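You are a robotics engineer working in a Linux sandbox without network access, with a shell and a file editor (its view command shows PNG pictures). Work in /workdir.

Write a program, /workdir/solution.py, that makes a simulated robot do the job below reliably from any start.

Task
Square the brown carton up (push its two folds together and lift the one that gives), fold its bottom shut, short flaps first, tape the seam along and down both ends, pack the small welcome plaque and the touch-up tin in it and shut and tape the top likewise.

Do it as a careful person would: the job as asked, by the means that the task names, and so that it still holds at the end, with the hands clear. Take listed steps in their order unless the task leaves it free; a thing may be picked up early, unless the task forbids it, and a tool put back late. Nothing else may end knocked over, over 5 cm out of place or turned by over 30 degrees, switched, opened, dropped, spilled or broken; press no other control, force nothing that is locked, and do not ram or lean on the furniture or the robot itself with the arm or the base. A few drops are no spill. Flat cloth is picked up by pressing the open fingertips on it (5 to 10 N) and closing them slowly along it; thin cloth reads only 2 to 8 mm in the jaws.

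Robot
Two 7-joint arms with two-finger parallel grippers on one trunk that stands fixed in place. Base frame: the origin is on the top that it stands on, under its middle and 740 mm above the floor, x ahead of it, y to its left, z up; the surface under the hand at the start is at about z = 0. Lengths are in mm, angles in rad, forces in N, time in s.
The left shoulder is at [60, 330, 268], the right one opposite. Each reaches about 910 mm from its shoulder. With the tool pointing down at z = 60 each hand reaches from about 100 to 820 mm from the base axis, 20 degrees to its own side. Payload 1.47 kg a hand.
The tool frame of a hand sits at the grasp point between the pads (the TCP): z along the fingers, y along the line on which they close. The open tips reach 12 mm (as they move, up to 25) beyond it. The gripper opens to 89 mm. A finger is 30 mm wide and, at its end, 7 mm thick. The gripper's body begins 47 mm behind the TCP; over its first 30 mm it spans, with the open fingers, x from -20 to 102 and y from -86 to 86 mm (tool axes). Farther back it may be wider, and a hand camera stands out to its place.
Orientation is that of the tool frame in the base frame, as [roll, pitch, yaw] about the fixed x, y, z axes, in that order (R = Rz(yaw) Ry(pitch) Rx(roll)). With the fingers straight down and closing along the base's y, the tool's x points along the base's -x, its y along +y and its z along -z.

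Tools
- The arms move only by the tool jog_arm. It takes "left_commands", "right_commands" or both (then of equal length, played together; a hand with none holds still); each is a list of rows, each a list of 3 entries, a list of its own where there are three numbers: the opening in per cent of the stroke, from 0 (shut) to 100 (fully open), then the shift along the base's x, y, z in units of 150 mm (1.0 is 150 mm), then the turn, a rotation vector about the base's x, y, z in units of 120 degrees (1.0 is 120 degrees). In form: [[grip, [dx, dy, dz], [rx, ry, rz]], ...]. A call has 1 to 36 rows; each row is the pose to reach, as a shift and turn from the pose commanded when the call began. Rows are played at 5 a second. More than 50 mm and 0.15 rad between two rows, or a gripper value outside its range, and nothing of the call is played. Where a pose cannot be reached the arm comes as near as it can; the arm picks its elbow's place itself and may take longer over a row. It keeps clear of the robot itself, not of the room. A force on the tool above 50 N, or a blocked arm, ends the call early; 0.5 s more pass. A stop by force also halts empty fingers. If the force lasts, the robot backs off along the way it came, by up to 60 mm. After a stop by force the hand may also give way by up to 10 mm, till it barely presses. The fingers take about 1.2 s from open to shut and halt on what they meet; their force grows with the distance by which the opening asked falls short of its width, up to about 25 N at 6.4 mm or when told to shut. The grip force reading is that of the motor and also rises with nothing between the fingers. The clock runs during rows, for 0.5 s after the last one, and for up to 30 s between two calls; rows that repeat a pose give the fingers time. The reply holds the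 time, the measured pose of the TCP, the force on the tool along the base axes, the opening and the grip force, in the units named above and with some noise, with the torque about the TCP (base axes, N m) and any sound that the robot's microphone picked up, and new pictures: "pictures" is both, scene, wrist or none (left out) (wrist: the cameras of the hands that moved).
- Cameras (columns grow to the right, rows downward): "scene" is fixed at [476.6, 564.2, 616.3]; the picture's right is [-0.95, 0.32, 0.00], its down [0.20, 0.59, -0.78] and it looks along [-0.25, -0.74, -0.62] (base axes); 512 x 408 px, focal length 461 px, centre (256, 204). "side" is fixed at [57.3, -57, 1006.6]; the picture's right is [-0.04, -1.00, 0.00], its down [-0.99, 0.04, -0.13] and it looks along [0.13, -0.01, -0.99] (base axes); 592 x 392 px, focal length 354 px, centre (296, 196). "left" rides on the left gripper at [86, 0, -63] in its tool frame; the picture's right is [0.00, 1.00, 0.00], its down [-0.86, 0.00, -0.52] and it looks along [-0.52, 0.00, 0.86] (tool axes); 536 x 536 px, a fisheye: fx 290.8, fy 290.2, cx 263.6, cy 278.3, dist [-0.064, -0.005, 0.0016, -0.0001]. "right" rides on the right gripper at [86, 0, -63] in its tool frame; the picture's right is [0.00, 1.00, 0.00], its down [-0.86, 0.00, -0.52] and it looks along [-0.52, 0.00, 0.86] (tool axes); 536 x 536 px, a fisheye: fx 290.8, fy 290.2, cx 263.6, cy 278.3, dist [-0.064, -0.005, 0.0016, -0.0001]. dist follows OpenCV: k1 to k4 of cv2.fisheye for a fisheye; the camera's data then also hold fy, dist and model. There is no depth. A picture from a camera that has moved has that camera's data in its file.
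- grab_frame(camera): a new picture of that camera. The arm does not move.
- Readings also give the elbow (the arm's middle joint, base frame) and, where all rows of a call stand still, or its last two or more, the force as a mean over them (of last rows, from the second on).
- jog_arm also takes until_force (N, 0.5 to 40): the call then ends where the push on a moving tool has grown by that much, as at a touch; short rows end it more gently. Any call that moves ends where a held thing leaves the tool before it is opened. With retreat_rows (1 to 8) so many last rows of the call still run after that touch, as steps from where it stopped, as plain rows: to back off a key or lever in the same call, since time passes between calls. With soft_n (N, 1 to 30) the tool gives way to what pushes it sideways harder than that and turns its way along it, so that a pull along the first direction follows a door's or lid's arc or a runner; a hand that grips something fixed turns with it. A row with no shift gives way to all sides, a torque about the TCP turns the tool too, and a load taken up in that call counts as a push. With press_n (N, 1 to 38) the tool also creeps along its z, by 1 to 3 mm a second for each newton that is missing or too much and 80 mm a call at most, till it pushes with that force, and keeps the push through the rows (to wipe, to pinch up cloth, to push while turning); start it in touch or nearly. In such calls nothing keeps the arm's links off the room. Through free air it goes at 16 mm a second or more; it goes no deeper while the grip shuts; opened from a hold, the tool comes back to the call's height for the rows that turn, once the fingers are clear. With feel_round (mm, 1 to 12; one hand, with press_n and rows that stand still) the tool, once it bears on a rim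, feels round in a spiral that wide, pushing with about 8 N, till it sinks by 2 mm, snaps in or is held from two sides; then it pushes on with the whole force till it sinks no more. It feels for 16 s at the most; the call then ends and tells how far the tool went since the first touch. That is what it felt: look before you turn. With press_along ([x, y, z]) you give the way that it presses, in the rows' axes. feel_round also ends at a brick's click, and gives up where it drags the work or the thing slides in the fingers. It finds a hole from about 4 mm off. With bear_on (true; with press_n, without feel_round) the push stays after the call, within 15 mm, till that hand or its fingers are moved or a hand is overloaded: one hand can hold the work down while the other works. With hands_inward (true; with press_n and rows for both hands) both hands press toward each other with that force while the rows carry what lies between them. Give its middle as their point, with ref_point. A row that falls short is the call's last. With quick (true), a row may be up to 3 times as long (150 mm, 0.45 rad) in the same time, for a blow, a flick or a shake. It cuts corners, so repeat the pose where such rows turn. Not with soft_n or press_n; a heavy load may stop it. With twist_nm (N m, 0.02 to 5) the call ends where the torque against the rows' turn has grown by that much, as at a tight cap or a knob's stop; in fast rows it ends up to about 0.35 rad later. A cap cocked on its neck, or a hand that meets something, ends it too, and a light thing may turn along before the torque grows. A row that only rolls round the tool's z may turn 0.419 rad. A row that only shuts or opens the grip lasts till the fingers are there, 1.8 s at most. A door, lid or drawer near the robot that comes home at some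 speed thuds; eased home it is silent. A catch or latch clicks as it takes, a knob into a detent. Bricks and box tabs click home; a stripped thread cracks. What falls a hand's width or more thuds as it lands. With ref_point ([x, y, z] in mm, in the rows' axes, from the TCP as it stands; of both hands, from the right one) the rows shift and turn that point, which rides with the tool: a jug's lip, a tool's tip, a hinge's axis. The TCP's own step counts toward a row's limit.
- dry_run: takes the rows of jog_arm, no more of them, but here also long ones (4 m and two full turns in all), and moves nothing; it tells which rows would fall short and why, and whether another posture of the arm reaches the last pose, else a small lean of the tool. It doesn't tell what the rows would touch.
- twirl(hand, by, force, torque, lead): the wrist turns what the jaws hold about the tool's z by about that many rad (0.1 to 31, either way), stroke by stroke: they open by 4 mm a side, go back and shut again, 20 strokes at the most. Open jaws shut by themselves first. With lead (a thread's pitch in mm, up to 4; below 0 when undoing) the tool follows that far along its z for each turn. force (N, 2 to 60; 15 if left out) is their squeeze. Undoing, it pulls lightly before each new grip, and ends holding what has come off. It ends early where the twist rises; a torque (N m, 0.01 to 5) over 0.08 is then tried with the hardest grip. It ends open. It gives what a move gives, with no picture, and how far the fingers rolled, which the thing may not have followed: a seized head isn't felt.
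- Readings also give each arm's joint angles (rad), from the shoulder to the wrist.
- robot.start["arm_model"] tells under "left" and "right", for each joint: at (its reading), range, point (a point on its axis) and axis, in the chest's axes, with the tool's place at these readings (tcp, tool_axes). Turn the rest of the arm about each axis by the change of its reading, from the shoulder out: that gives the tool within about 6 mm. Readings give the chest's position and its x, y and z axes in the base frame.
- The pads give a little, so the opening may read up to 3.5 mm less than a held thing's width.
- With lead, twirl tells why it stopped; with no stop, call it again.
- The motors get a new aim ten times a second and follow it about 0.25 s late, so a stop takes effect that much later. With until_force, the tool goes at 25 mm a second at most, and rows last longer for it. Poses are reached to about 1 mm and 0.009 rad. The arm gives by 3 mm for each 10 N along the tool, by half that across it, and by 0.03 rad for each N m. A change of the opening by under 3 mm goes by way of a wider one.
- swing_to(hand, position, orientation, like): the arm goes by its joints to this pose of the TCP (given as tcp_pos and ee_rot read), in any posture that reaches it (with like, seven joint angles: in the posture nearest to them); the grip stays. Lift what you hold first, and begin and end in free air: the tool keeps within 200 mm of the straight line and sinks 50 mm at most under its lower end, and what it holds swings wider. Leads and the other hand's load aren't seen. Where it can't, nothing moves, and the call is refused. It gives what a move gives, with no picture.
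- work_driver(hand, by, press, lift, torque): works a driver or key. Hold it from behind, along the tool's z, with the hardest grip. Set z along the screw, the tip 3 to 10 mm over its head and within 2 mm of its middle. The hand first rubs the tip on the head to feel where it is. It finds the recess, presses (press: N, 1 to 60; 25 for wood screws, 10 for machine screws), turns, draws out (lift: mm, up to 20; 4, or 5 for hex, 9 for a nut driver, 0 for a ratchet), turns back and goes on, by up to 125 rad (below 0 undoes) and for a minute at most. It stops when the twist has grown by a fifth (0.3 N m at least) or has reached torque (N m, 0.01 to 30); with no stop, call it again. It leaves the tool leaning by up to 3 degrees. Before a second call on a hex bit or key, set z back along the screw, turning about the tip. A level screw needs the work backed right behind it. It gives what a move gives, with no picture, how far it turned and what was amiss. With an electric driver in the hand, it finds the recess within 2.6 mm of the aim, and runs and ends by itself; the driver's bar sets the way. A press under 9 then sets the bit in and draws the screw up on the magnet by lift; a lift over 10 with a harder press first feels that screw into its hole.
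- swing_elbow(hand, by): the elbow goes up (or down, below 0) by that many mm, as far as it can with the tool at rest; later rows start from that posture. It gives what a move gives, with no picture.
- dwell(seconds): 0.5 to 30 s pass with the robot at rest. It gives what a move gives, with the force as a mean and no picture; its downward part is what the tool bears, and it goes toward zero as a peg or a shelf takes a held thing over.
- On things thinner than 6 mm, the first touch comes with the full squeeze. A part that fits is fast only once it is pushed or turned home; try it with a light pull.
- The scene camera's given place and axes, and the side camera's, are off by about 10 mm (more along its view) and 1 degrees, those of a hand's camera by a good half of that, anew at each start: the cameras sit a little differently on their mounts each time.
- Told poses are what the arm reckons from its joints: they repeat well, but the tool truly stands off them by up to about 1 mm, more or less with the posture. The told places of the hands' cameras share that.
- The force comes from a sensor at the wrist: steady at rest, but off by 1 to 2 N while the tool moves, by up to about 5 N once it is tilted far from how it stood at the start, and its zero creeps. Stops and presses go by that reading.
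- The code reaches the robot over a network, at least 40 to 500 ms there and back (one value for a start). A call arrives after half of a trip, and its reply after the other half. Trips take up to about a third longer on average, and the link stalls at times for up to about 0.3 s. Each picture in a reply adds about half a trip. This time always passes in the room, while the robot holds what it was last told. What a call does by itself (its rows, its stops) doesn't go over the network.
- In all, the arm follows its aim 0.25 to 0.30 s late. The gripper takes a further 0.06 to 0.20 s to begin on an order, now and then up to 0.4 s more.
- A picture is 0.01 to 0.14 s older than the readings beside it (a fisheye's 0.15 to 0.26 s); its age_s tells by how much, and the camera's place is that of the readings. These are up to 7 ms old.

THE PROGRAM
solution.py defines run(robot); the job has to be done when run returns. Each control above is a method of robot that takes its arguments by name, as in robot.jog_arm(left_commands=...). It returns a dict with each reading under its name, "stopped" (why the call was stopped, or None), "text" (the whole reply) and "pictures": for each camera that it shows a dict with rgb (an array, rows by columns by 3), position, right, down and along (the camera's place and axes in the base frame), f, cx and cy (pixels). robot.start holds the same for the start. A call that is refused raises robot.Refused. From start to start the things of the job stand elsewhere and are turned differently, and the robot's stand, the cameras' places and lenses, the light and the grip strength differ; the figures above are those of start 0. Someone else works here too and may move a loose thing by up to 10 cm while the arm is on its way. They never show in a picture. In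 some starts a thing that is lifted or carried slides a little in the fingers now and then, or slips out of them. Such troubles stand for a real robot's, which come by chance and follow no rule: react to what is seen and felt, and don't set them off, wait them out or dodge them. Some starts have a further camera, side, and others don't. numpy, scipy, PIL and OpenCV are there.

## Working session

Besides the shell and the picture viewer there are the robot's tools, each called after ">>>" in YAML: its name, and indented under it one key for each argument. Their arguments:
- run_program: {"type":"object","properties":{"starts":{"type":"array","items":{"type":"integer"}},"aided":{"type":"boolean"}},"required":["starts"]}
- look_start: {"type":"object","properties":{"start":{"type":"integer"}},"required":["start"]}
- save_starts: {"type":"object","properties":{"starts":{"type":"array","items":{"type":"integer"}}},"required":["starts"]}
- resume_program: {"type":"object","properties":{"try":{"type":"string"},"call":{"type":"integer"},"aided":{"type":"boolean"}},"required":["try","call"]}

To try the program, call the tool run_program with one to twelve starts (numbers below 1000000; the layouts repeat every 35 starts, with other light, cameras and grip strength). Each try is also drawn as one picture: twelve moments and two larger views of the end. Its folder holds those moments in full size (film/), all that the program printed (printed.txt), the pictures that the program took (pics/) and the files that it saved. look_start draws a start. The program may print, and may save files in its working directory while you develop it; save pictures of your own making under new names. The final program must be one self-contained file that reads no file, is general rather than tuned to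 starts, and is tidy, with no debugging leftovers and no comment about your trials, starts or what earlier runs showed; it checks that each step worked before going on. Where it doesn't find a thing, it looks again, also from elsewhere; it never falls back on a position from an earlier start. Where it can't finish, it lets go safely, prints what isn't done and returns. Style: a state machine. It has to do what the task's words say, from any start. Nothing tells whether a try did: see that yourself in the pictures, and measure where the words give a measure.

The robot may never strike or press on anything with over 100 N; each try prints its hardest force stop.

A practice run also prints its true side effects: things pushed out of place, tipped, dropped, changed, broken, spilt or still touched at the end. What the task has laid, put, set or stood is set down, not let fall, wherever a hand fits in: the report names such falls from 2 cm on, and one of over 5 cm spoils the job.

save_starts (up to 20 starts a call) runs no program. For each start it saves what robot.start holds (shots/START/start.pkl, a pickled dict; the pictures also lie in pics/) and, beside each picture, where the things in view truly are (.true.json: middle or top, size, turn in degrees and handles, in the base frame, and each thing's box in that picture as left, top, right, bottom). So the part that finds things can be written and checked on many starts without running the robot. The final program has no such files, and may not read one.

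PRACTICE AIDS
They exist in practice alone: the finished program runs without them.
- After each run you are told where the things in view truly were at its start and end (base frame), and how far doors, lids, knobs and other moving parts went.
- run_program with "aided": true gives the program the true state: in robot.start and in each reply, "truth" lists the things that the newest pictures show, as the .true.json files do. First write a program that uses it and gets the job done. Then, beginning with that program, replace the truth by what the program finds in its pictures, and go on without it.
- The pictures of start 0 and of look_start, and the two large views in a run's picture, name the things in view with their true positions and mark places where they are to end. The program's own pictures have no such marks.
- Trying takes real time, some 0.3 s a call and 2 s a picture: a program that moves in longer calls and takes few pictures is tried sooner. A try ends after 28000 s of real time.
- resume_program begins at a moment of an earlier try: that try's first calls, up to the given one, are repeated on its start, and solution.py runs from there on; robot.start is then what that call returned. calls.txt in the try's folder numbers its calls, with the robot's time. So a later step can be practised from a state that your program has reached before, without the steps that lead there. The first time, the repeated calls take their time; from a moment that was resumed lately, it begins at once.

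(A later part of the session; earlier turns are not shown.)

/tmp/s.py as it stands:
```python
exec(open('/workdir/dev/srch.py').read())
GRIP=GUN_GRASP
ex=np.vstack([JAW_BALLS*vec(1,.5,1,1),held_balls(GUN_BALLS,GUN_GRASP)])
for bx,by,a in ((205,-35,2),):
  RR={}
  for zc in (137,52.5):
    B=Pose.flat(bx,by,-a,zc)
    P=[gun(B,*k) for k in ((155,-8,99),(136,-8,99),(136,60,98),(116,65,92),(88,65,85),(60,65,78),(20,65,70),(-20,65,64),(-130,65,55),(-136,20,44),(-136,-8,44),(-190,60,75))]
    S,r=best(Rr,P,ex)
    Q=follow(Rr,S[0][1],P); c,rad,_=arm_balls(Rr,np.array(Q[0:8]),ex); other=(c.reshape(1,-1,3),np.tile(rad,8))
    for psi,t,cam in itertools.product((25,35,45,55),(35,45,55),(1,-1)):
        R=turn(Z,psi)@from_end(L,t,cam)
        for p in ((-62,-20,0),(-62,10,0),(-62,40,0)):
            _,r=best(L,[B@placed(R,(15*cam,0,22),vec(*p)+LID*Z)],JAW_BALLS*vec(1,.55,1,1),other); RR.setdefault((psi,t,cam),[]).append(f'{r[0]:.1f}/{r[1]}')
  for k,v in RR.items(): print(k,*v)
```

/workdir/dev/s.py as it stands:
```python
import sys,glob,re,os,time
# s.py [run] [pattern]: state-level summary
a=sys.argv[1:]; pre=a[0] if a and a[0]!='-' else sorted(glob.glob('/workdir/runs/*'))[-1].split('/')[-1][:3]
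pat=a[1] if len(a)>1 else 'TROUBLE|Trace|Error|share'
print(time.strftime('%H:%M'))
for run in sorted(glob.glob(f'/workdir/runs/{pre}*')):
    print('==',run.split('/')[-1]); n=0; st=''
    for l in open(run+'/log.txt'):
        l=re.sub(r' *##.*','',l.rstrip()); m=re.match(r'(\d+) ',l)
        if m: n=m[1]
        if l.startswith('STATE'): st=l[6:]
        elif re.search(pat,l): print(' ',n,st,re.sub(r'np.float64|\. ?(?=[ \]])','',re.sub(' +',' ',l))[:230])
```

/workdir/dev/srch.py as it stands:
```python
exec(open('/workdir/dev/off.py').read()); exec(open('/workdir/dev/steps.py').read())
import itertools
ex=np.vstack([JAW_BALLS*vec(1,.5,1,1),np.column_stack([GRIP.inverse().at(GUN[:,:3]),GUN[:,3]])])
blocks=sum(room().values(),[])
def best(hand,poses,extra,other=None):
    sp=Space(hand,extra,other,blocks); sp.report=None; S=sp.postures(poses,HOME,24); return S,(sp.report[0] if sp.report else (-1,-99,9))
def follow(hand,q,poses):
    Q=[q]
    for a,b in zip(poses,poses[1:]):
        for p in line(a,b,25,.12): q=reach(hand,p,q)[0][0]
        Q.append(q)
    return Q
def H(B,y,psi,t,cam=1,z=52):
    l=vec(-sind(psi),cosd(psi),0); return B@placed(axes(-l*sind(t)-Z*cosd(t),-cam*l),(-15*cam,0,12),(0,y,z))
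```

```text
truly, at the start (base frame, mm): brown carton middle [192.0, -77.0, 2.0], turned -106.0 degrees; small welcome plaque middle [308.0, 171.0, 10.0], turned -125.0 degrees; brown carton inside top [149.0, -64.0, 89.0], turned -106.0 degrees; touch-up tin middle [22.0, 124.0, 23.0], turned 66.0 degrees; carton leaflet middle [484.0, -251.0, 133.0], turned -84.0 degrees; brown carton left top flap middle [288.0, -68.0, 9.0], turned to 0.0 degrees (shut 90.0, open 0.0); brown carton front top flap middle [282.0, -103.0, 2.0], turned to 0.0 degrees (shut 90.0, open 0.0); brown carton back top flap middle [234.0, -266.0, 12.0], turned to 0.0 degrees (shut 90.0, open 0.0); brown carton left wall middle [202.0, -43.0, 9.0], turned to 2.0 degrees (shut 90.0, open 0.0); brown carton back wall middle [144.0, -240.0, 12.0], turned to 178.0 degrees (shut 90.0, open 0.0); brown carton left bottom flap middle [116.0, -18.0, 9.0], turned to 0.0 degrees (shut 90.0, open 0.0); brown carton front bottom flap middle [102.0, -50.0, 2.0], turned to 0.0 degrees (shut 90.0, open 0.0)
truly, at the end (base frame, mm): brown carton middle [292.0, -40.0, 52.0], turned -92.0 degrees; small welcome plaque middle [150.0, -26.0, 17.0], turned -93.0 degrees; brown carton inside top [205.0, -37.0, 8.0], turned -92.0 degrees; touch-up tin middle [210.0, -46.0, 27.0], turned 154.0 degrees; brown carton right top flap middle [203.0, -115.0, 99.0], turned to 89.9 degrees (shut 90.0, open 0.0); brown carton front top flap middle [249.0, -38.0, 103.0], turned to 89.8 degrees (shut 90.0, open 0.0); brown carton left top flap middle [208.0, 42.0, 99.0], turned to 89.9 degrees (shut 90.0, open 0.0); brown carton back top flap middle [162.0, -35.0, 103.0], turned to 90.1 degrees (shut 90.0, open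 0.0); brown carton right wall middle [201.0, -158.0, 52.0], turned to 90.1 degrees (shut 90.0, open 0.0); brown carton left wall middle [210.0, 85.0, 52.0], turned to 90.1 degrees (shut 90.0, open 0.0); brown carton back wall middle [119.0, -33.0, 52.0], turned to 89.9 degrees (shut 90.0, open 0.0); carton leaflet middle [484.0, -251.0, 133.0], turned -84.0 degrees; brown carton left bottom flap middle [208.0, 42.0, 5.0], turned to 89.8 degrees (shut 90.0, open 0.0); brown carton front bottom flap middle [249.0, -38.0, 2.0], turned to 90.0 degrees (shut 90.0, open 0.0); brown carton back bottom flap middle [162.0, -35.0, 2.0], turned to 90.0 degrees (shut 90.0, open 0.0)
truly, parts that move: brown carton left top flap turns from 90 (shut) to 0 (open) degrees: 0 at the start, 0 to 135.5 on the way, 89.9 at the end; brown carton front top flap turns from 90 (shut) to 0 (open) degrees: 0 at the start, -0.2 to 90.3 on the way, 89.8 at the end; brown carton back top flap turns from 90 (shut) to 0 (open) degrees: 0 at the start, -0.3 to 90.3 on the way, 90.1 at the end; brown carton left wall turns from 90 (shut) to 0 (open) degrees: 2 at the start, 2 to 108.8 on the way, 90.1 at the end; brown carton back wall turns from 90 (shut) to 0 (open) degrees: 178 at the start, 71.2 to 178 on the way, 89.9 at the end; brown carton left bottom flap turns from 90 (shut) to 0 (open) degrees: 0 at the start, 0 to 151.2 on the way, 89.8 at the end; brown carton front bottom flap turns from 90 (shut) to 0 (open) degrees: 0 at the start, -1.5 to 90.3 on the way, 90 at the end; brown carton back bottom flap turns from 90 (shut) to 0 (open) degrees: 0 at the start, -1.7 to 90.3 on the way, 90 at the end
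The carton is packed and taped.

start 1054: the program ran to its end; ended at 869 s after 459 calls; force stops 0; side effects: none; picture: runs/053_start1054/film.png
truly, at the start (base frame, mm): brown carton middle [148.0, -129.0, 2.0], turned -85.0 degrees; small welcome plaque middle [300.0, 136.0, 10.0], turned 106.0 degrees; brown carton inside top [104.0, -132.0, 89.0], turned -85.0 degrees; touch-up tin middle [120.0, 129.0, 23.0], turned -26.0 degrees; carton leaflet middle [511.0, -161.0, 133.0], turned -83.0 degrees; brown carton back top flap middle [255.0, -291.0, 12.0], turned to 0.0 degrees (shut 90.0, open 0.0); brown carton left top flap middle [235.0, -87.0, 9.0], turned to 0.0 degrees (shut 90.0, open 0.0); brown carton back wall middle [162.0, -298.0, 12.0], turned to 178.0 degrees (shut 90.0, open 0.0); brown carton front top flap middle [242.0, -121.0, 2.0], turned to 0.0 degrees (shut 90.0, open 0.0); brown carton left wall middle [145.0, -94.0, 9.0], turned to 2.0 degrees (shut 90.0, open 0.0); brown carton back bottom flap middle [68.0, -306.0, 12.0], turned to 0.0 degrees (shut 90.0, open 0.0); red tape gun middle [182.0, -569.0, 29.0], turned 0.0 degrees
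truly, at the end (base frame, mm): brown carton middle [291.0, -40.0, 52.0], turned -92.0 degrees; small welcome plaque middle [152.0, -24.0, 17.0], turned 86.0 degrees; brown carton inside top [204.0, -36.0, 8.0], turned -92.0 degrees; touch-up tin middle [210.0, -28.0, 27.0], turned -118.0 degrees; brown carton right top flap middle [201.0, -115.0, 99.0], turned to 89.9 degrees (shut 90.0, open 0.0); brown carton front top flap middle [247.0, -38.0, 103.0], turned to 89.9 degrees (shut 90.0, open 0.0); brown carton left top flap middle [207.0, 42.0, 99.0], turned to 89.9 degrees (shut 90.0, open 0.0); brown carton back top flap middle [160.0, -34.0, 103.0], turned to 90.2 degrees (shut 90.0, open 0.0); brown carton right wall middle [199.0, -158.0, 52.0], turned to 90.1 degrees (shut 90.0, open 0.0); brown carton left wall middle [208.0, 86.0, 52.0], turned to 90.1 degrees (shut 90.0, open 0.0); brown carton back wall middle [117.0, -33.0, 52.0], turned to 89.9 degrees (shut 90.0, open 0.0); carton leaflet middle [511.0, -161.0, 133.0], turned -83.0 degrees; brown carton left bottom flap middle [207.0, 42.0, 5.0], turned to 89.8 degrees (shut 90.0, open 0.0); brown carton front bottom flap middle [247.0, -38.0, 2.0], turned to 90.0 degrees (shut 90.0, open 0.0); brown carton back bottom flap middle [160.0, -34.0, 2.0], turned to 90.0 degrees (shut 90.0, open 0.0)
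truly, parts that move: brown carton back top flap turns from 90 (shut) to 0 (open) degrees: 0 at the start, -0.4 to 90.3 on the way, 90.2 at the end; brown carton left top flap turns from 90 (shut) to 0 (open) degrees: 0 at the start, 0 to 135.6 on the way, 89.9 at the end; brown carton back wall turns from 90 (shut) to 0 (open) degrees: 178 at the start, 70.8 to 178 on the way, 89.9 at the end; brown carton front top flap turns from 90 (shut) to 0 (open) degrees: 0 at the start, 0 to 90.3 on the way, 89.9 at the end; brown carton left wall turns from 90 (shut) to 0 (open) degrees: 2 at the start, 2 to 109.2 on the way, 90.1 at the end; brown carton back bottom flap turns from 90 (shut) to 0 (open) degrees: 0 at the start, -1.9 to 90.3 on the way, 90 at the end; brown carton left bottom flap turns from 90 (shut) to 0 (open) degrees: 0 at the start, 0 to 143.4 on the way, 89.8 at the end; brown carton front bottom flap turns from 90 (shut) to 0 (open) degrees: 0 at the start, -1.5 to 90.3 on the way, 90 at the end
The carton is packed and taped.

start 1055: the program ran to its end; ended at 1094 s after 465 calls; force stops 0; side effects: none; picture: runs/053_start1055/film.png
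truly, at the start (base frame, mm): brown carton middle [148.0, -137.0, 2.0], turned -90.0 degrees; small welcome plaque middle [69.0, 184.0, 10.0], turned -168.0 degrees; brown carton inside top [103.0, -137.0, 89.0], turned -90.0 degrees; touch-up tin middle [134.0, 91.0, 23.0], turned 104.0 degrees; carton leaflet middle [488.0, -222.0, 133.0], turned -90.0 degrees; brown carton left top flap middle [238.0, -102.0, 9.0], turned to 0.0 degrees (shut 90.0, open 0.0); brown carton front top flap middle [242.0, -137.0, 2.0], turned to 0.0 degrees (shut 90.0, open 0.0); red tape gun middle [168.0, -582.0, 29.0], turned 0.0 degrees; brown carton right top flap middle [238.0, -342.0, 5.0], turned to -0.0 degrees (shut 90.0, open 0.0); brown carton back top flap middle [242.0, -307.0, 12.0], turned to 0.0 degrees (shut 90.0, open 0.0); brown carton left wall middle [148.0, -102.0, 9.0], turned to 2.0 degrees (shut 90.0, open 0.0); brown carton right wall middle [148.0, -342.0, 5.0], turned to 2.0 degrees (shut 90.0, open 0.0); brown carton back wall middle [148.0, -307.0, 12.0], turned to 178.0 degrees (shut 90.0, open 0.0)
truly, at the end (base frame, mm): brown carton middle [292.0, -42.0, 52.0], turned -92.0 degrees; small welcome plaque middle [151.0, -27.0, 17.0], turned 89.0 degrees; brown carton inside top [205.0, -39.0, 8.0], turned -92.0 degrees; touch-up tin middle [210.0, -47.0, 27.0], turned -168.0 degrees; brown carton right top flap middle [202.0, -117.0, 99.0], turned to 89.9 degrees (shut 90.0, open 0.0); brown carton front top flap middle [249.0, -40.0, 103.0], turned to 89.9 degrees (shut 90.0, open 0.0); brown carton left top flap middle [208.0, 40.0, 99.0], turned to 89.9 degrees (shut 90.0, open 0.0); brown carton back top flap middle [161.0, -37.0, 103.0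], turned to 90.2 degrees (shut 90.0, open 0.0); brown carton right wall middle [201.0, -160.0, 52.0], turned to 90.0 degrees (shut 90.0, open 0.0); brown carton left wall middle [209.0, 83.0, 52.0], turned to 90.0 degrees (shut 90.0, open 0.0); brown carton back wall middle [118.0, -35.0, 52.0], turned to 90.0 degrees (shut 90.0, open 0.0); carton leaflet middle [488.0, -222.0, 133.0], turned -90.0 degrees; brown carton left bottom flap middle [208.0, 40.0, 5.0], turned to 89.8 degrees (shut 90.0, open 0.0); brown carton front bottom flap middle [249.0, -40.0, 2.0], turned to 90.0 degrees (shut 90.0, open 0.0); brown carton back bottom flap middle [161.0, -37.0, 2.0], turned to 90.0 degrees (shut 90.0, open 0.0)
truly, parts that move: brown carton left top flap turns from 90 (shut) to 0 (open) degrees: 0 at the start, 0 to 135.8 on the way, 89.9 at the end; brown carton front top flap turns from 90 (shut) to 0 (open) degrees: 0 at the start, -0.5 to 90.3 on the way, 89.9 at the end; brown carton right top flap turns from 90 (shut) to 0 (open) degrees: -0 at the start, -0 to 136 on the way, 89.9 at the end; brown carton back top flap turns from 90 (shut) to 0 (open) degrees: 0 at the start, -0.3 to 90.3 on the way, 90.2 at the end; brown carton left wall turns from 90 (shut) to 0 (open) degrees: 2 at the start, 2 to 109.3 on the way, 90 at the end; brown carton right wall turns from 90 (shut) to 0 (open) degrees: 2 at the start, 2 to 90.2 on the way, 90 at the end; brown carton back wall turns from 90 (shut) to 0 (open) degrees: 178 at the start, 70.7 to 178 on the way, 90 at the end; brown carton back bottom flap turns from 90 (shut) to 0 (open) degrees: 0 at the start, -2 to 90.3 on the way, 90 at the end
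The carton is packed and taped.

start 1056: the program ran to its end; ended at 914 s after 463 calls; force stops 0; side effects: none; picture: runs/053_start1056/film.png
truly, at the start (base frame, mm): brown carton middle [184.0, -103.0, 2.0], turned -84.0 degrees; small welcome plaque middle [230.0, 139.0, 10.0], turned 41.0 degrees; brown carton inside top [139.0, -108.0, 89.0], turned -84.0 degrees; touch-up tin middle [23.0, 181.0, 23.0], turned -127.0 degrees; carton leaflet middle [535.0, -193.0, 133.0], turned -83.0 degrees; brown carton back top flap middle [296.0, -262.0, 12.0], turned to 0.0 degrees (shut 90.0, open 0.0); brown carton left top flap middle [269.0, -58.0, 9.0], turned to 0.0 degrees (shut 90.0, open 0.0); brown carton front top flap middle [277.0, -93.0, 2.0], turned to 0.0 degrees (shut 90.0, open 0.0); brown carton back wall middle [203.0, -272.0, 12.0], turned to 178.0 degrees (shut 90.0, open 0.0); brown carton left wall middle [180.0, -68.0, 9.0], turned to 2.0 degrees (shut 90.0, open 0.0); brown carton back bottom flap middle [110.0, -283.0, 12.0], turned to 0.0 degrees (shut 90.0, open 0.0)
truly, at the end (base frame, mm): brown carton middle [291.0, -39.0, 52.0], turned -92.0 degrees; small welcome plaque middle [151.0, -27.0, 17.0], turned -91.0 degrees; brown carton inside top [205.0, -36.0, 8.0], turned -92.0 degrees; touch-up tin middle [210.0, -46.0, 27.0], turned -45.0 degrees; brown carton right top flap middle [202.0, -114.0, 99.0], turned to 90.0 degrees (shut 90.0, open 0.0); brown carton front top flap middle [248.0, -38.0, 103.0], turned to 89.9 degrees (shut 90.0, open 0.0); brown carton left top flap middle [208.0, 43.0, 99.0], turned to 90.0 degrees (shut 90.0, open 0.0); brown carton back top flap middle [161.0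, -34.0, 103.0], turned to 90.3 degrees (shut 90.0, open 0.0); brown carton right wall middle [200.0, -158.0, 52.0], turned to 90.0 degrees (shut 90.0, open 0.0); brown carton left wall middle [209.0, 86.0, 52.0], turned to 90.0 degrees (shut 90.0, open 0.0); brown carton back wall middle [118.0, -32.0, 52.0], turned to 90.0 degrees (shut 90.0, open 0.0); brown carton left bottom flap middle [208.0, 43.0, 5.0], turned to 89.8 degrees (shut 90.0, open 0.0); brown carton front bottom flap middle [248.0, -38.0, 2.0], turned to 90.0 degrees (shut 90.0, open 0.0); carton leaflet middle [535.0, -193.0, 133.0], turned -83.0 degrees; brown carton back bottom flap middle [161.0, -34.0, 2.0], turned to 90.0 degrees (shut 90.0, open 0.0)
truly, parts that move: brown carton back top flap turns from 90 (shut) to 0 (open) degrees: 0 at the start, -0.2 to 90.3 on the way, 90.3 at the end; brown carton left top flap turns from 90 (shut) to 0 (open) degrees: 0 at the start, 0 to 135.6 on the way, 90 at the end; brown carton front top flap turns from 90 (shut) to 0 (open) degrees: 0 at the start, -0.3 to 90.3 on the way, 89.9 at the end; brown carton back wall turns from 90 (shut) to 0 (open) degrees: 178 at the start, 71 to 178 on the way, 90 at the end; brown carton left wall turns from 90 (shut) to 0 (open) degrees: 2 at the start, 2 to 109 on the way, 90 at the end; brown carton back bottom flap turns from 90 (shut) to 0 (open) degrees: 0 at the start, -1.1 to 90.3 on the way, 90 at the end; brown carton left bottom flap turns from 90 (shut) to 0 (open) degrees: 0 at the start, 0 to 139.2 on the way, 89.8 at the end; brown carton front bottom flap turns from 90 (shut) to 0 (open) degrees: 0 at the start, -1.5 to 90.3 on the way, 90 at the end
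The carton is packed and taped.

start 1057: the program ran to its end; ended at 224 s after 108 calls; force stops 0; side effects: none; picture: runs/053_start1057/film.png
truly, at the start (base frame, mm): brown carton middle [168.0, -89.0, 2.0], turned -112.0 degrees; small welcome plaque middle [321.0, 210.0, 10.0], turned -112.0 degrees; brown carton inside top [127.0, -72.0, 89.0], turned -112.0 degrees; touch-up tin middle [190.0, 158.0, 23.0], turned -67.0 degrees; carton leaflet middle [562.0, -68.0, 133.0], turned -92.0 degrees; brown carton left top flap middle [265.0, -91.0, 9.0], turned to 0.0 degrees (shut 90.0, open 0.0); brown carton front top flap middle [255.0, -125.0, 2.0], turned to 0.0 degrees (shut 90.0, open 0.0); brown carton back top flap middle [191.0, -282.0, 12.0], turned to 0.0 degrees (shut 90.0, open 0.0); brown carton left wall middle [181.0, -57.0, 9.0], turned to 2.0 degrees (shut 90.0, open 0.0); brown carton back wall middle [104.0, -246.0, 12.0], turned to 178.0 degrees (shut 90.0, open 0.0); brown carton left bottom flap middle [98.0, -23.0, 9.0], turned to 0.0 degrees (shut 90.0, open 0.0); brown carton front bottom flap middle [81.0, -54.0, 2.0], turned to 0.0 degrees (shut 90.0, open 0.0)
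truly, at the end (base frame, mm): brown carton middle [168.0, -89.0, 2.0], turned -112.0 degrees; small welcome plaque middle [560.0, 255.0, 10.0], turned 180.0 degrees; brown carton inside top [127.0, -72.0, 89.0], turned -112.0 degrees; touch-up tin middle [411.0, 275.0, 23.0], turned -16.0 degrees; brown carton left wall middle [181.0, -57.0, 9.0], turned to 2.0 degrees (shut 90.0, open 0.0); brown carton left top flap middle [265.0, -91.0, 9.0], turned to 0.0 degrees (shut 90.0, open 0.0); brown carton front top flap middle [255.0, -125.0, 2.0], turned to 0.0 degrees (shut 90.0, open 0.0); brown carton left bottom flap middle [98.0, -23.0, 9.0], turned to 0.0 degrees (shut 90.0, open 0.0); brown carton front bottom flap middle [81.0, -54.0, 2.0], turned to 0.0 degrees (shut 90.0, open 0.0); carton leaflet middle [562.0, -68.0, 133.0], turned -92.0 degrees; brown carton back wall middle [104.0, -246.0, 12.0], turned to 178.0 degrees (shut 90.0, open 0.0); brown carton back top flap middle [191.0, -282.0, 12.0], turned to 0.0 degrees (shut 90.0, open 0.0); brown carton back bottom flap middle [17.0, -211.0, 12.0], turned to 0.0 degrees (shut 90.0, open 0.0)
truly, parts that move: brown carton left top flap turns from 90 (shut) to 0 (open) degrees: 0 at the start, 0 to 0 on the way, 0 at the end; brown carton front top flap turns from 90 (shut) to 0 (open) degrees: 0 at the start, 0 to 0 on the way, 0 at the end; brown carton back top flap turns from 90 (shut) to 0 (open) degrees: 0 at the start, 0 to 0 on the way, 0 at the end; brown carton left wall turns from 90 (shut) to 0 (open) degrees: 2 at the start, 2 to 2 on the way, 2 at the end; brown carton back wall turns from 90 (shut) to 0 (open) degrees: 178 at the start, 178 to 178 on the way, 178 at the end; brown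 carton left bottom flap turns from 90 (shut) to 0 (open) degrees: 0 at the start, 0 to 0 on the way, 0 at the end; brown carton front bottom flap turns from 90 (shut) to 0 (open) degrees: 0 at the start, 0 to 0 on the way, 0 at the end; brown carton back bottom flap turns from 90 (shut) to 0 (open) degrees: 0 at the start, 0 to 0 on the way, 0 at the end
clear_bench (bottom): the fingers do not get round the tin
centre_carton (bottom): the right arm finds no way to [ 190. -161.  113.]
centre_carton (bottom): the right arm finds no way to [ 190. -161.  113.]
centre_carton (bottom): the right arm finds no way to [ 190. -161.  113.]
centre_carton (bottom): the right arm finds no way to [ 190. -161.  113.]
centre_carton (bottom): the right arm finds no way to [ 190. -161.  113.]
centre_carton (bottom): the right arm finds no way to [ 190. -161.  113.]
Not done: square the carton up, fold the bottom shut, tape the bottom, pack the plaque, pack the tin, fold the top shut, tape the top

start 1058: the program ran to its end; ended at 683 s after 389 calls; force stops 0; side effects: none; picture: runs/053_start1058/film.png
truly, at the start (base frame, mm): brown carton middle [191.0, -122.0, 2.0], turned -85.0 degrees; small welcome plaque middle [333.0, 85.0, 10.0], turned 171.0 degrees; brown carton inside top [147.0, -126.0, 89.0], turned -85.0 degrees; touch-up tin middle [143.0, 122.0, 23.0], turned 54.0 degrees; carton leaflet middle [526.0, -237.0, 133.0], turned -81.0 degrees; brown carton back top flap middle [299.0, -284.0, 12.0], turned to 0.0 degrees (shut 90.0, open 0.0); brown carton left top flap middle [278.0, -80.0, 9.0], turned to 0.0 degrees (shut 90.0, open 0.0); brown carton back wall middle [206.0, -292.0, 12.0], turned to 178.0 degrees (shut 90.0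, open 0.0); brown carton front top flap middle [285.0, -114.0, 2.0], turned to 0.0 degrees (shut 90.0, open 0.0); brown carton left wall middle [188.0, -87.0, 9.0], turned to 2.0 degrees (shut 90.0, open 0.0); brown carton back bottom flap middle [112.0, -300.0, 12.0], turned to 0.0 degrees (shut 90.0, open 0.0); red tape gun middle [120.0, -511.0, 29.0], turned 3.0 degrees; brown carton left bottom flap middle [98.0, -95.0, 9.0], turned to 0.0 degrees (shut 90.0, open 0.0)
truly, at the end (base frame, mm): brown carton middle [331.0, 0.0, 52.0], turned -90.0 degrees; small welcome plaque middle [527.0, 174.0, 10.0], turned -179.0 degrees; brown carton inside top [244.0, 0.0, 8.0], turned -90.0 degrees; touch-up tin middle [411.0, 275.0, 23.0], turned 143.0 degrees; brown carton left top flap middle [244.0, 122.0, 143.0], turned to 0.0 degrees (shut 90.0, open 0.0); brown carton right top flap middle [244.0, -122.0, 143.0], turned to 0.0 degrees (shut 90.0, open 0.0); brown carton front top flap middle [331.0, 0.0, 146.0], turned to 0.0 degrees (shut 90.0, open 0.0); brown carton back top flap middle [159.0, 0.0, 147.0], turned to 1.8 degrees (shut 90.0, open 0.0); brown carton left wall middle [244.0, 122.0, 53.0], turned to 90.1 degrees (shut 90.0, open 0.0); brown carton right wall middle [244.0, -122.0, 53.0], turned to 90.1 degrees (shut 90.0, open 0.0); brown carton back wall middle [157.0, 0.0, 53.0], turned to 89.9 degrees (shut 90.0, open 0.0); brown carton left bottom flap middle [244.0, 79.0, 6.0], turned to 89.8 degrees (shut 90.0, open 0.0); brown carton right bottom flap middle [244.0, -79.0, 6.0], turned to 89.8 degrees (shut 90.0, open 0.0); carton leaflet middle [526.0, -237.0, 133.0], turned -81.0 degrees; brown carton front bottom flap middle [287.0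, 0.0, 2.0], turned to 90.1 degrees (shut 90.0, open 0.0); brown carton back bottom flap middle [200.0, 0.0, 2.0], turned to 89.8 degrees (shut 90.0, open 0.0)
truly, parts that move: brown carton back top flap turns from 90 (shut) to 0 (open) degrees: 0 at the start, -1 to 5.3 on the way, 1.8 at the end; brown carton left top flap turns from 90 (shut) to 0 (open) degrees: 0 at the start, 0 to 0 on the way, 0 at the end; brown carton back wall turns from 90 (shut) to 0 (open) degrees: 178 at the start, 71.1 to 178 on the way, 89.9 at the end; brown carton front top flap turns from 90 (shut) to 0 (open) degrees: 0 at the start, -3 to 2.6 on the way, 0 at the end; brown carton left wall turns from 90 (shut) to 0 (open) degrees: 2 at the start, 2 to 108.9 on the way, 90.1 at the end; brown carton back bottom flap turns from 90 (shut) to 0 (open) degrees: 0 at the start, -2.6 to 90.3 on the way, 89.8 at the end; brown carton left bottom flap turns from 90 (shut) to 0 (open) degrees: 0 at the start, 0 to 146.1 on the way, 89.8 at the end; brown carton front bottom flap turns from 90 (shut) to 0 (open) degrees: 0 at the start, -1.4 to 90.3 on the way, 90.1 at the end
tack (bottom): no tape came off the gun
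pack_plaque (top): the fingers do not get round the plaque
pack_plaque (top): the left hand cannot move the plaque
pack_plaque (top): the left hand cannot move the plaque
pack_plaque (top): the left hand cannot move the plaque
pack_plaque (top): the left hand cannot move the plaque
pack_plaque (top): the left hand cannot move the plaque
Not done: pack the plaque, pack the tin, fold the top shut, tape the top

start 1059: the program ran to its end; ended at 945 s after 461 calls; force stops 0; side effects: none; picture: runs/053_start1059/film.png
truly, at the start (base frame, mm): brown carton middle [170.0, -155.0, 2.0], turned -99.0 degrees; small welcome plaque middle [230.0, 56.0, 10.0], turned -160.0 degrees; brown carton inside top [126.0, -148.0, 89.0], turned -99.0 degrees; touch-up tin middle [174.0, 184.0, 23.0], turned 30.0 degrees; carton leaflet middle [502.0, -169.0, 133.0], turned -82.0 degrees; brown carton left top flap middle [265.0, -136.0, 9.0], turned to 0.0 degrees (shut 90.0, open 0.0); brown carton back top flap middle [235.0, -338.0, 12.0], turned to 0.0 degrees (shut 90.0, open 0.0); brown carton front top flap middle [263.0, -171.0, 2.0], turned to 0.0 degrees (shut 90.0, open 0.0); red tape gun middle [175.0, -527.0, 29.0], turned 12.0 degrees; brown carton left wall middle [176.0, -121.0, 9.0], turned to 2.0 degrees (shut 90.0, open 0.0); brown carton back wall middle [142.0, -323.0, 12.0], turned to 178.0 degrees (shut 90.0, open 0.0)
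truly, at the end (base frame, mm): brown carton middle [292.0, -42.0, 52.0], turned -92.0 degrees; small welcome plaque middle [152.0, -30.0, 17.0], turned -93.0 degrees; brown carton inside top [205.0, -39.0, 8.0], turned -92.0 degrees; touch-up tin middle [210.0, -47.0, 27.0], turned 118.0 degrees; brown carton right top flap middle [203.0, -117.0, 99.0], turned to 90.0 degrees (shut 90.0, open 0.0); brown carton front top flap middle [249.0, -40.0, 103.0], turned to 89.9 degrees (shut 90.0, open 0.0); brown carton left top flap middle [208.0, 40.0, 99.0], turned to 90.0 degrees (shut 90.0, open 0.0); brown carton back top flap middle [161.0, -37.0, 103.0], turned to 90.3 degrees (shut 90.0, open 0.0); brown carton right wall middle [201.0, -160.0, 52.0], turned to 90.0 degrees (shut 90.0, open 0.0); brown carton left wall middle [209.0, 83.0, 52.0], turned to 90.0 degrees (shut 90.0, open 0.0); brown carton back wall middle [118.0, -36.0, 52.0], turned to 90.0 degrees (shut 90.0, open 0.0); carton leaflet middle [502.0, -169.0, 133.0], turned -82.0 degrees; brown carton left bottom flap middle [208.0, 40.0, 5.0], turned to 89.8 degrees (shut 90.0, open 0.0); brown carton front bottom flap middle [249.0, -40.0, 2.0], turned to 90.0 degrees (shut 90.0, open 0.0); brown carton back bottom flap middle [161.0, -37.0, 2.0], turned to 90.0 degrees (shut 90.0, open 0.0)
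truly, parts that move: brown carton left top flap turns from 90 (shut) to 0 (open) degrees: 0 at the start, 0 to 135.1 on the way, 90 at the end; brown carton back top flap turns from 90 (shut) to 0 (open) degrees: 0 at the start, -0.1 to 90.3 on the way, 90.3 at the end; brown carton front top flap turns from 90 (shut) to 0 (open) degrees: 0 at the start, -0.1 to 90.3 on the way, 89.9 at the end; brown carton left wall turns from 90 (shut) to 0 (open) degrees: 2 at the start, 2 to 109.4 on the way, 90 at the end; brown carton back wall turns from 90 (shut) to 0 (open) degrees: 178 at the start, 70.6 to 178 on the way, 90 at the end; brown carton left bottom flap turns from 90 (shut) to 0 (open) degrees: 0 at the start, 0 to 144.4 on the way, 89.8 at the end; brown carton front bottom flap turns from 90 (shut) to 0 (open) degrees: 0 at the start, -1.5 to 90.3 on the way, 90 at the end; brown carton back bottom flap turns from 90 (shut) to 0 (open) degrees: 0 at the start, -2 to 90.3 on the way, 90 at the end
The carton is packed and taped.

start 1060: the program ran to its end; ended at 1062 s after 477 calls; force stops 0; side effects: none; picture: runs/053_start1060/film.png
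truly, at the start (base frame, mm): brown carton middle [176.0, -103.0, 2.0], turned -113.0 degrees; small welcome plaque middle [279.0, 236.0, 10.0], turned 83.0 degrees; brown carton inside top [135.0, -86.0, 89.0], turned -113.0 degrees; touch-up tin middle [133.0, 193.0, 23.0], turned -12.0 degrees; carton leaflet middle [498.0, -159.0, 133.0], turned -88.0 degrees; brown carton left top flap middle [272.0, -107.0, 9.0], turned to 0.0 degrees (shut 90.0, open 0.0); brown carton front top flap middle [262.0, -140.0, 2.0], turned to 0.0 degrees (shut 90.0, open 0.0); brown carton left wall middle [189.0, -71.0, 9.0], turned to 2.0 degrees (shut 90.0, open 0.0); brown carton back top flap middle [195.0, -296.0, 12.0], turned to 0.0 degrees (shut 90.0, open 0.0); brown carton left bottom flap middle [107.0, -35.0, 9.0], turned to 0.0 degrees (shut 90.0, open 0.0); brown carton back wall middle [108.0, -259.0, 12.0], turned to 178.0 degrees (shut 90.0, open 0.0)
truly, at the end (base frame, mm): brown carton middle [292.0, -41.0, 52.0], turned -92.0 degrees; small welcome plaque middle [152.0, -28.0, 17.0], turned -93.0 degrees; brown carton inside top [205.0, -37.0, 8.0], turned -92.0 degrees; touch-up tin middle [210.0, -31.0, 27.0], turned -102.0 degrees; brown carton right top flap middle [202.0, -116.0, 99.0], turned to 90.0 degrees (shut 90.0, open 0.0); brown carton front top flap middle [249.0, -39.0, 103.0], turned to 89.8 degrees (shut 90.0, open 0.0); brown carton left top flap middle [208.0, 41.0, 99.0], turned to 90.0 degrees (shut 90.0, open 0.0); brown carton back top flap middle [161.0, -36.0, 103.0], turned to 90.3 degrees (shut 90.0, open 0.0); brown carton right wall middle [200.0, -159.0, 52.0], turned to 89.9 degrees (shut 90.0, open 0.0); brown carton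 left wall middle [210.0, 84.0, 52.0], turned to 89.9 degrees (shut 90.0, open 0.0); brown carton back wall middle [118.0, -34.0, 52.0], turned to 90.1 degrees (shut 90.0, open 0.0); carton leaflet middle [498.0, -159.0, 133.0], turned -88.0 degrees; brown carton left bottom flap middle [208.0, 41.0, 5.0], turned to 89.8 degrees (shut 90.0, open 0.0); brown carton front bottom flap middle [249.0, -39.0, 2.0], turned to 90.0 degrees (shut 90.0, open 0.0); brown carton back bottom flap middle [161.0, -36.0, 2.0], turned to 90.0 degrees (shut 90.0, open 0.0)
truly, parts that move: brown carton left top flap turns from 90 (shut) to 0 (open) degrees: 0 at the start, -0.3 to 135.8 on the way, 90 at the end; brown carton front top flap turns from 90 (shut) to 0 (open) degrees: 0 at the start, 0 to 90.3 on the way, 89.8 at the end; brown carton left wall turns from 90 (shut) to 0 (open) degrees: 2 at the start, 2 to 109.4 on the way, 89.9 at the end; brown carton back top flap turns from 90 (shut) to 0 (open) degrees: 0 at the start, -0.2 to 90.3 on the way, 90.3 at the end; brown carton left bottom flap turns from 90 (shut) to 0 (open) degrees: 0 at the start, 0 to 144.4 on the way, 89.8 at the end; brown carton back wall turns from 90 (shut) to 0 (open) degrees: 178 at the start, 70.6 to 178 on the way, 90.1 at the end; brown carton front bottom flap turns from 90 (shut) to 0 (open) degrees: 0 at the start, -1.5 to 90.3 on the way, 90 at the end; brown carton back bottom flap turns from 90 (shut) to 0 (open) degrees: 0 at the start, -1.6 to 90.3 on the way, 90 at the end
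centre_carton (bottom): the right arm finds no way to [ 197. -177.  113.]
The carton is packed and taped.

start 1061: the program ran to its end; ended at 939 s after 486 calls; force stops 0; side effects: none; picture: runs/053_start1061/film.png
truly, at the start (base frame, mm): brown carton middle [182.0, -113.0, 2.0], turned -72.0 degrees; small welcome plaque middle [291.0, 103.0, 10.0], turned 20.0 degrees; brown carton inside top [140.0, -127.0, 89.0], turned -72.0 degrees; touch-up tin middle [125.0, 157.0, 23.0], turned 43.0 degrees; carton leaflet middle [544.0, -231.0, 133.0], turned -107.0 degrees; brown carton left top flap middle [257.0, -52.0, 9.0], turned to 0.0 degrees (shut 90.0, open 0.0); brown carton back top flap middle [324.0, -245.0, 12.0], turned to 0.0 degrees (shut 90.0, open 0.0); brown carton front top flap middle [272.0, -84.0, 2.0], turned to 0.0 degrees (shut 90.0, open 0.0); brown carton back wall middle [235.0, -275.0, 12.0], turned to 178.0 degrees (shut 90.0, open 0.0); brown carton left wall middle [172.0, -80.0, 9.0], turned to 2.0 degrees (shut 90.0, open 0.0); brown carton back bottom flap middle [146.0, -304.0, 12.0], turned to 0.0 degrees (shut 90.0, open 0.0); brown carton front bottom flap middle [93.0, -142.0, 2.0], turned to 0.0 degrees (shut 90.0, open 0.0)
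truly, at the end (base frame, mm): brown carton middle [292.0, -41.0, 52.0], turned -92.0 degrees; small welcome plaque middle [151.0, -28.0, 17.0], turned 89.0 degrees; brown carton inside top [205.0, -37.0, 8.0], turned -92.0 degrees; touch-up tin middle [210.0, -46.0, 27.0], turned 132.0 degrees; brown carton right top flap middle [202.0, -116.0, 99.0], turned to 89.9 degrees (shut 90.0, open 0.0); brown carton front top flap middle [249.0, -39.0, 103.0], turned to 89.9 degrees (shut 90.0, open 0.0); brown carton left top flap middle [208.0, 41.0, 99.0], turned to 89.9 degrees (shut 90.0, open 0.0); brown carton back top flap middle [162.0, -35.0, 103.0], turned to 90.2 degrees (shut 90.0, open 0.0); brown carton right wall middle [201.0, -159.0, 52.0], turned to 90.1 degrees (shut 90.0, open 0.0); brown carton left wall middle [210.0, 85.0, 52.0], turned to 90.1 degrees (shut 90.0, open 0.0); brown carton back wall middle [118.0, -34.0, 52.0], turned to 89.9 degrees (shut 90.0, open 0.0); brown carton left bottom flap middle [208.0, 41.0, 5.0], turned to 89.8 degrees (shut 90.0, open 0.0); brown carton front bottom flap middle [249.0, -39.0, 2.0], turned to 90.0 degrees (shut 90.0, open 0.0); brown carton back bottom flap middle [162.0, -35.0, 2.0], turned to 90.0 degrees (shut 90.0, open 0.0); carton leaflet middle [544.0, -231.0, 133.0], turned -107.0 degrees
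truly, parts that move: brown carton left top flap turns from 90 (shut) to 0 (open) degrees: 0 at the start, 0 to 134.5 on the way, 89.9 at the end; brown carton back top flap turns from 90 (shut) to 0 (open) degrees: 0 at the start, -0.1 to 90.3 on the way, 90.2 at the end; brown carton front top flap turns from 90 (shut) to 0 (open) degrees: 0 at the start, -0.2 to 90.3 on the way, 89.9 at the end; brown carton back wall turns from 90 (shut) to 0 (open) degrees: 178 at the start, 71.2 to 178 on the way, 89.9 at the end; brown carton left wall turns from 90 (shut) to 0 (open) degrees: 2 at the start, 2 to 108.8 on the way, 90.1 at the end; brown carton back bottom flap turns from 90 (shut) to 0 (open) degrees: 0 at the start, -0.9 to 90.3 on the way, 90 at the end; brown carton front bottom flap turns from 90 (shut) to 0 (open) degrees: 0 at the start, 0 to 90.3 on the way, 90 at the end; brown carton left bottom flap turns from 90 (shut) to 0 (open) degrees: 0 at the start, 0 to 146.7 on the way, 89.8 at the end
The carton is packed and taped.
```

```bash
cd /workdir && python3 dev/s.py 053 'TROUBLE|DEVIATES|ROWS|share|REFUSED' | cut -c1-170 | head -150
```

```text
21:44
== 053_start1050
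  40 clear_bench TROUBLE the tin has slipped out of the hand
  218 tape tack share 1.0
  256 inspect_tape tape shares [(1.0), (1.0), (1.0)]
  431 tape tack share 1.0
  470 inspect_tape tape shares [(1.0), (1.0), (1.0)]
== 053_start1051
  202 tape tack share 1.0
  243 inspect_tape tape shares [(1.0), (1.0), (1.0)]
  318 pack_tin TROUBLE the fingers do not get round the tin
  438 tape tack share 1.0
  477 inspect_tape tape shares [(1.0), (1.0), (1.0)]
== 053_start1052
  205 tape tack share 1.0
  244 inspect_tape tape shares [(1.0), (1.0), (1.0)]
  418 tape tack share 1.0
  458 inspect_tape tape shares [(1.0), (1.0), (1.0)]
== 053_start1053
  27 clear_bench 27 swing_to REFUSED it found no way there; nothing moved
  27 clear_bench ROWS left [ 1.2 -0.08 -1.23 2.38 0.16 0.47 -0.57] [ 1.71 0.33 -1.74 2.34 0.66 0.6 -0.6 ]
  27 clear_bench DEVIATES left [ 1.2 -0.08 -1.23 2.38 0.16 0.47 -0.57] [ 1.71 0.33 -1.74 2.34 0.66 0.6 -0.6 ] [ 1.13 -0.14 -1.14 2.37 -0.17 0.49 0]
  28 clear_bench 28 swing_to REFUSED it found no way there; nothing moved
  28 clear_bench ROWS left [ 1.13 -0.14 -1.14 2.37 -0.17 0.49 0] [ 1.81 0.26 -1.85 2.35 0.52 0.57 -0.47]
  28 clear_bench DEVIATES left [ 1.13 -0.14 -1.14 2.37 -0.17 0.49 0] [ 1.81 0.26 -1.85 2.35 0.52 0.57 -0.47] [ 1.16 -0.19 -1.18 2.36 -0.28 0.52 0.12]
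  206 tape tack share 1.0
  244 inspect_tape tape shares [(1.0), (1.0), (1.0)]
  416 tape tack share 1.0
  451 inspect_tape tape shares [(1.0), (1.0), (1.0)]
== 053_start1054
  203 tape tack share 1.0
  241 inspect_tape tape shares [(1.0), (1.0), (1.0)]
  420 tape tack share 1.0
  459 inspect_tape tape shares [(1.0), (1.0), (1.0)]
== 053_start1055
  207 tape tack share 1.0
  249 inspect_tape tape shares [(1.0), (1.0), (1.0)]
  426 tape tack share 1.0
  465 inspect_tape tape shares [(1.0), (1.0), (1.0)]
== 053_start1056
  211 tape tack share 1.0
  250 inspect_tape tape shares [(1.0), (1.0), (1.0)]
  425 tape tack share 1.0
  463 inspect_tape tape shares [(1.0), (1.0), (1.0)]
== 053_start1057
  43 clear_bench TROUBLE the fingers do not get round the tin
  71 centre_carton TROUBLE the right arm finds no way to [ 190 -161 113]
  78 centre_carton TROUBLE the right arm finds no way to [ 190 -161 113]
  85 centre_carton TROUBLE the right arm finds no way to [ 190 -161 113]
  92 centre_carton TROUBLE the right arm finds no way to [ 190 -161 113]
  99 centre_carton TROUBLE the right arm finds no way to [ 190 -161 113]
  106 centre_carton TROUBLE the right arm finds no way to [ 190 -161 113]
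== 053_start1058
  199 tack TROUBLE no tape came off the gun
  268 tape tack share 1.0
  309 inspect_tape tape shares [(1.0), (1.0), (1.0)]
  359 pack_plaque TROUBLE the fingers do not get round the plaque
  370 pack_plaque TROUBLE the left hand cannot move the plaque
  377 pack_plaque TROUBLE the left hand cannot move the plaque
  381 pack_plaque TROUBLE the left hand cannot move the plaque
  385 pack_plaque TROUBLE the left hand cannot move the plaque
  389 pack_plaque TROUBLE the left hand cannot move the plaque
== 053_start1059
  29 clear_bench 29 swing_to REFUSED it found no way there; nothing moved
  29 clear_bench ROWS left [ 1.08 -0.23 -1.17 2.16 0.14 0.92 -1.21] [ 1.26 0.61 -1.66 2.01 0.99 1.36 -1.87]
  29 clear_bench DEVIATES left [ 1.08 -0.23 -1.17 2.16 0.14 0.92 -1.21] [ 1.26 0.61 -1.66 2.01 0.99 1.36 -1.87] [ 1.11 0.06 -1.26 2.06 0.46 1 -1.53]
  210 tape tack share 1.0
  249 inspect_tape tape shares [(1.0), (1.0), (1.0)]
  421 tape tack share 1.0
  460 inspect_tape tape shares [(1.0), (1.0), (1.0)]
== 053_start1060
  51 centre_carton TROUBLE the right arm finds no way to [ 197 -177 113]
  223 tape tack share 1.0
  263 inspect_tape tape shares [(1.0), (1.0), (1.0)]
  441 tape tack share 1.0
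  477 inspect_tape tape shares [(1.0), (1.0), (1.0)]
== 053_start1061
  28 clear_bench 28 swing_to REFUSED it found no way there; nothing moved
  28 clear_bench ROWS left [ 1.12 -0.13 -1.23 2.27 0.28 0.92 -1.68] [ 1.24 0.66 -1.67 2.01 1.03 1.39 -1.91]
  28 clear_bench DEVIATES left [ 1.12 -0.13 -1.23 2.27 0.28 0.92 -1.68] [ 1.24 0.66 -1.67 2.01 1.03 1.39 -1.91] [ 1.13 0.08 -1.3 2.08 0.5 1.01 -1.57]
  225 tape tack share 1.0
  268 inspect_tape tape shares [(1.0), (1.0), (1.0)]
  445 tape tack share 1.0
  485 inspect_tape tape shares [(1.0), (1.0), (1.0)]
```

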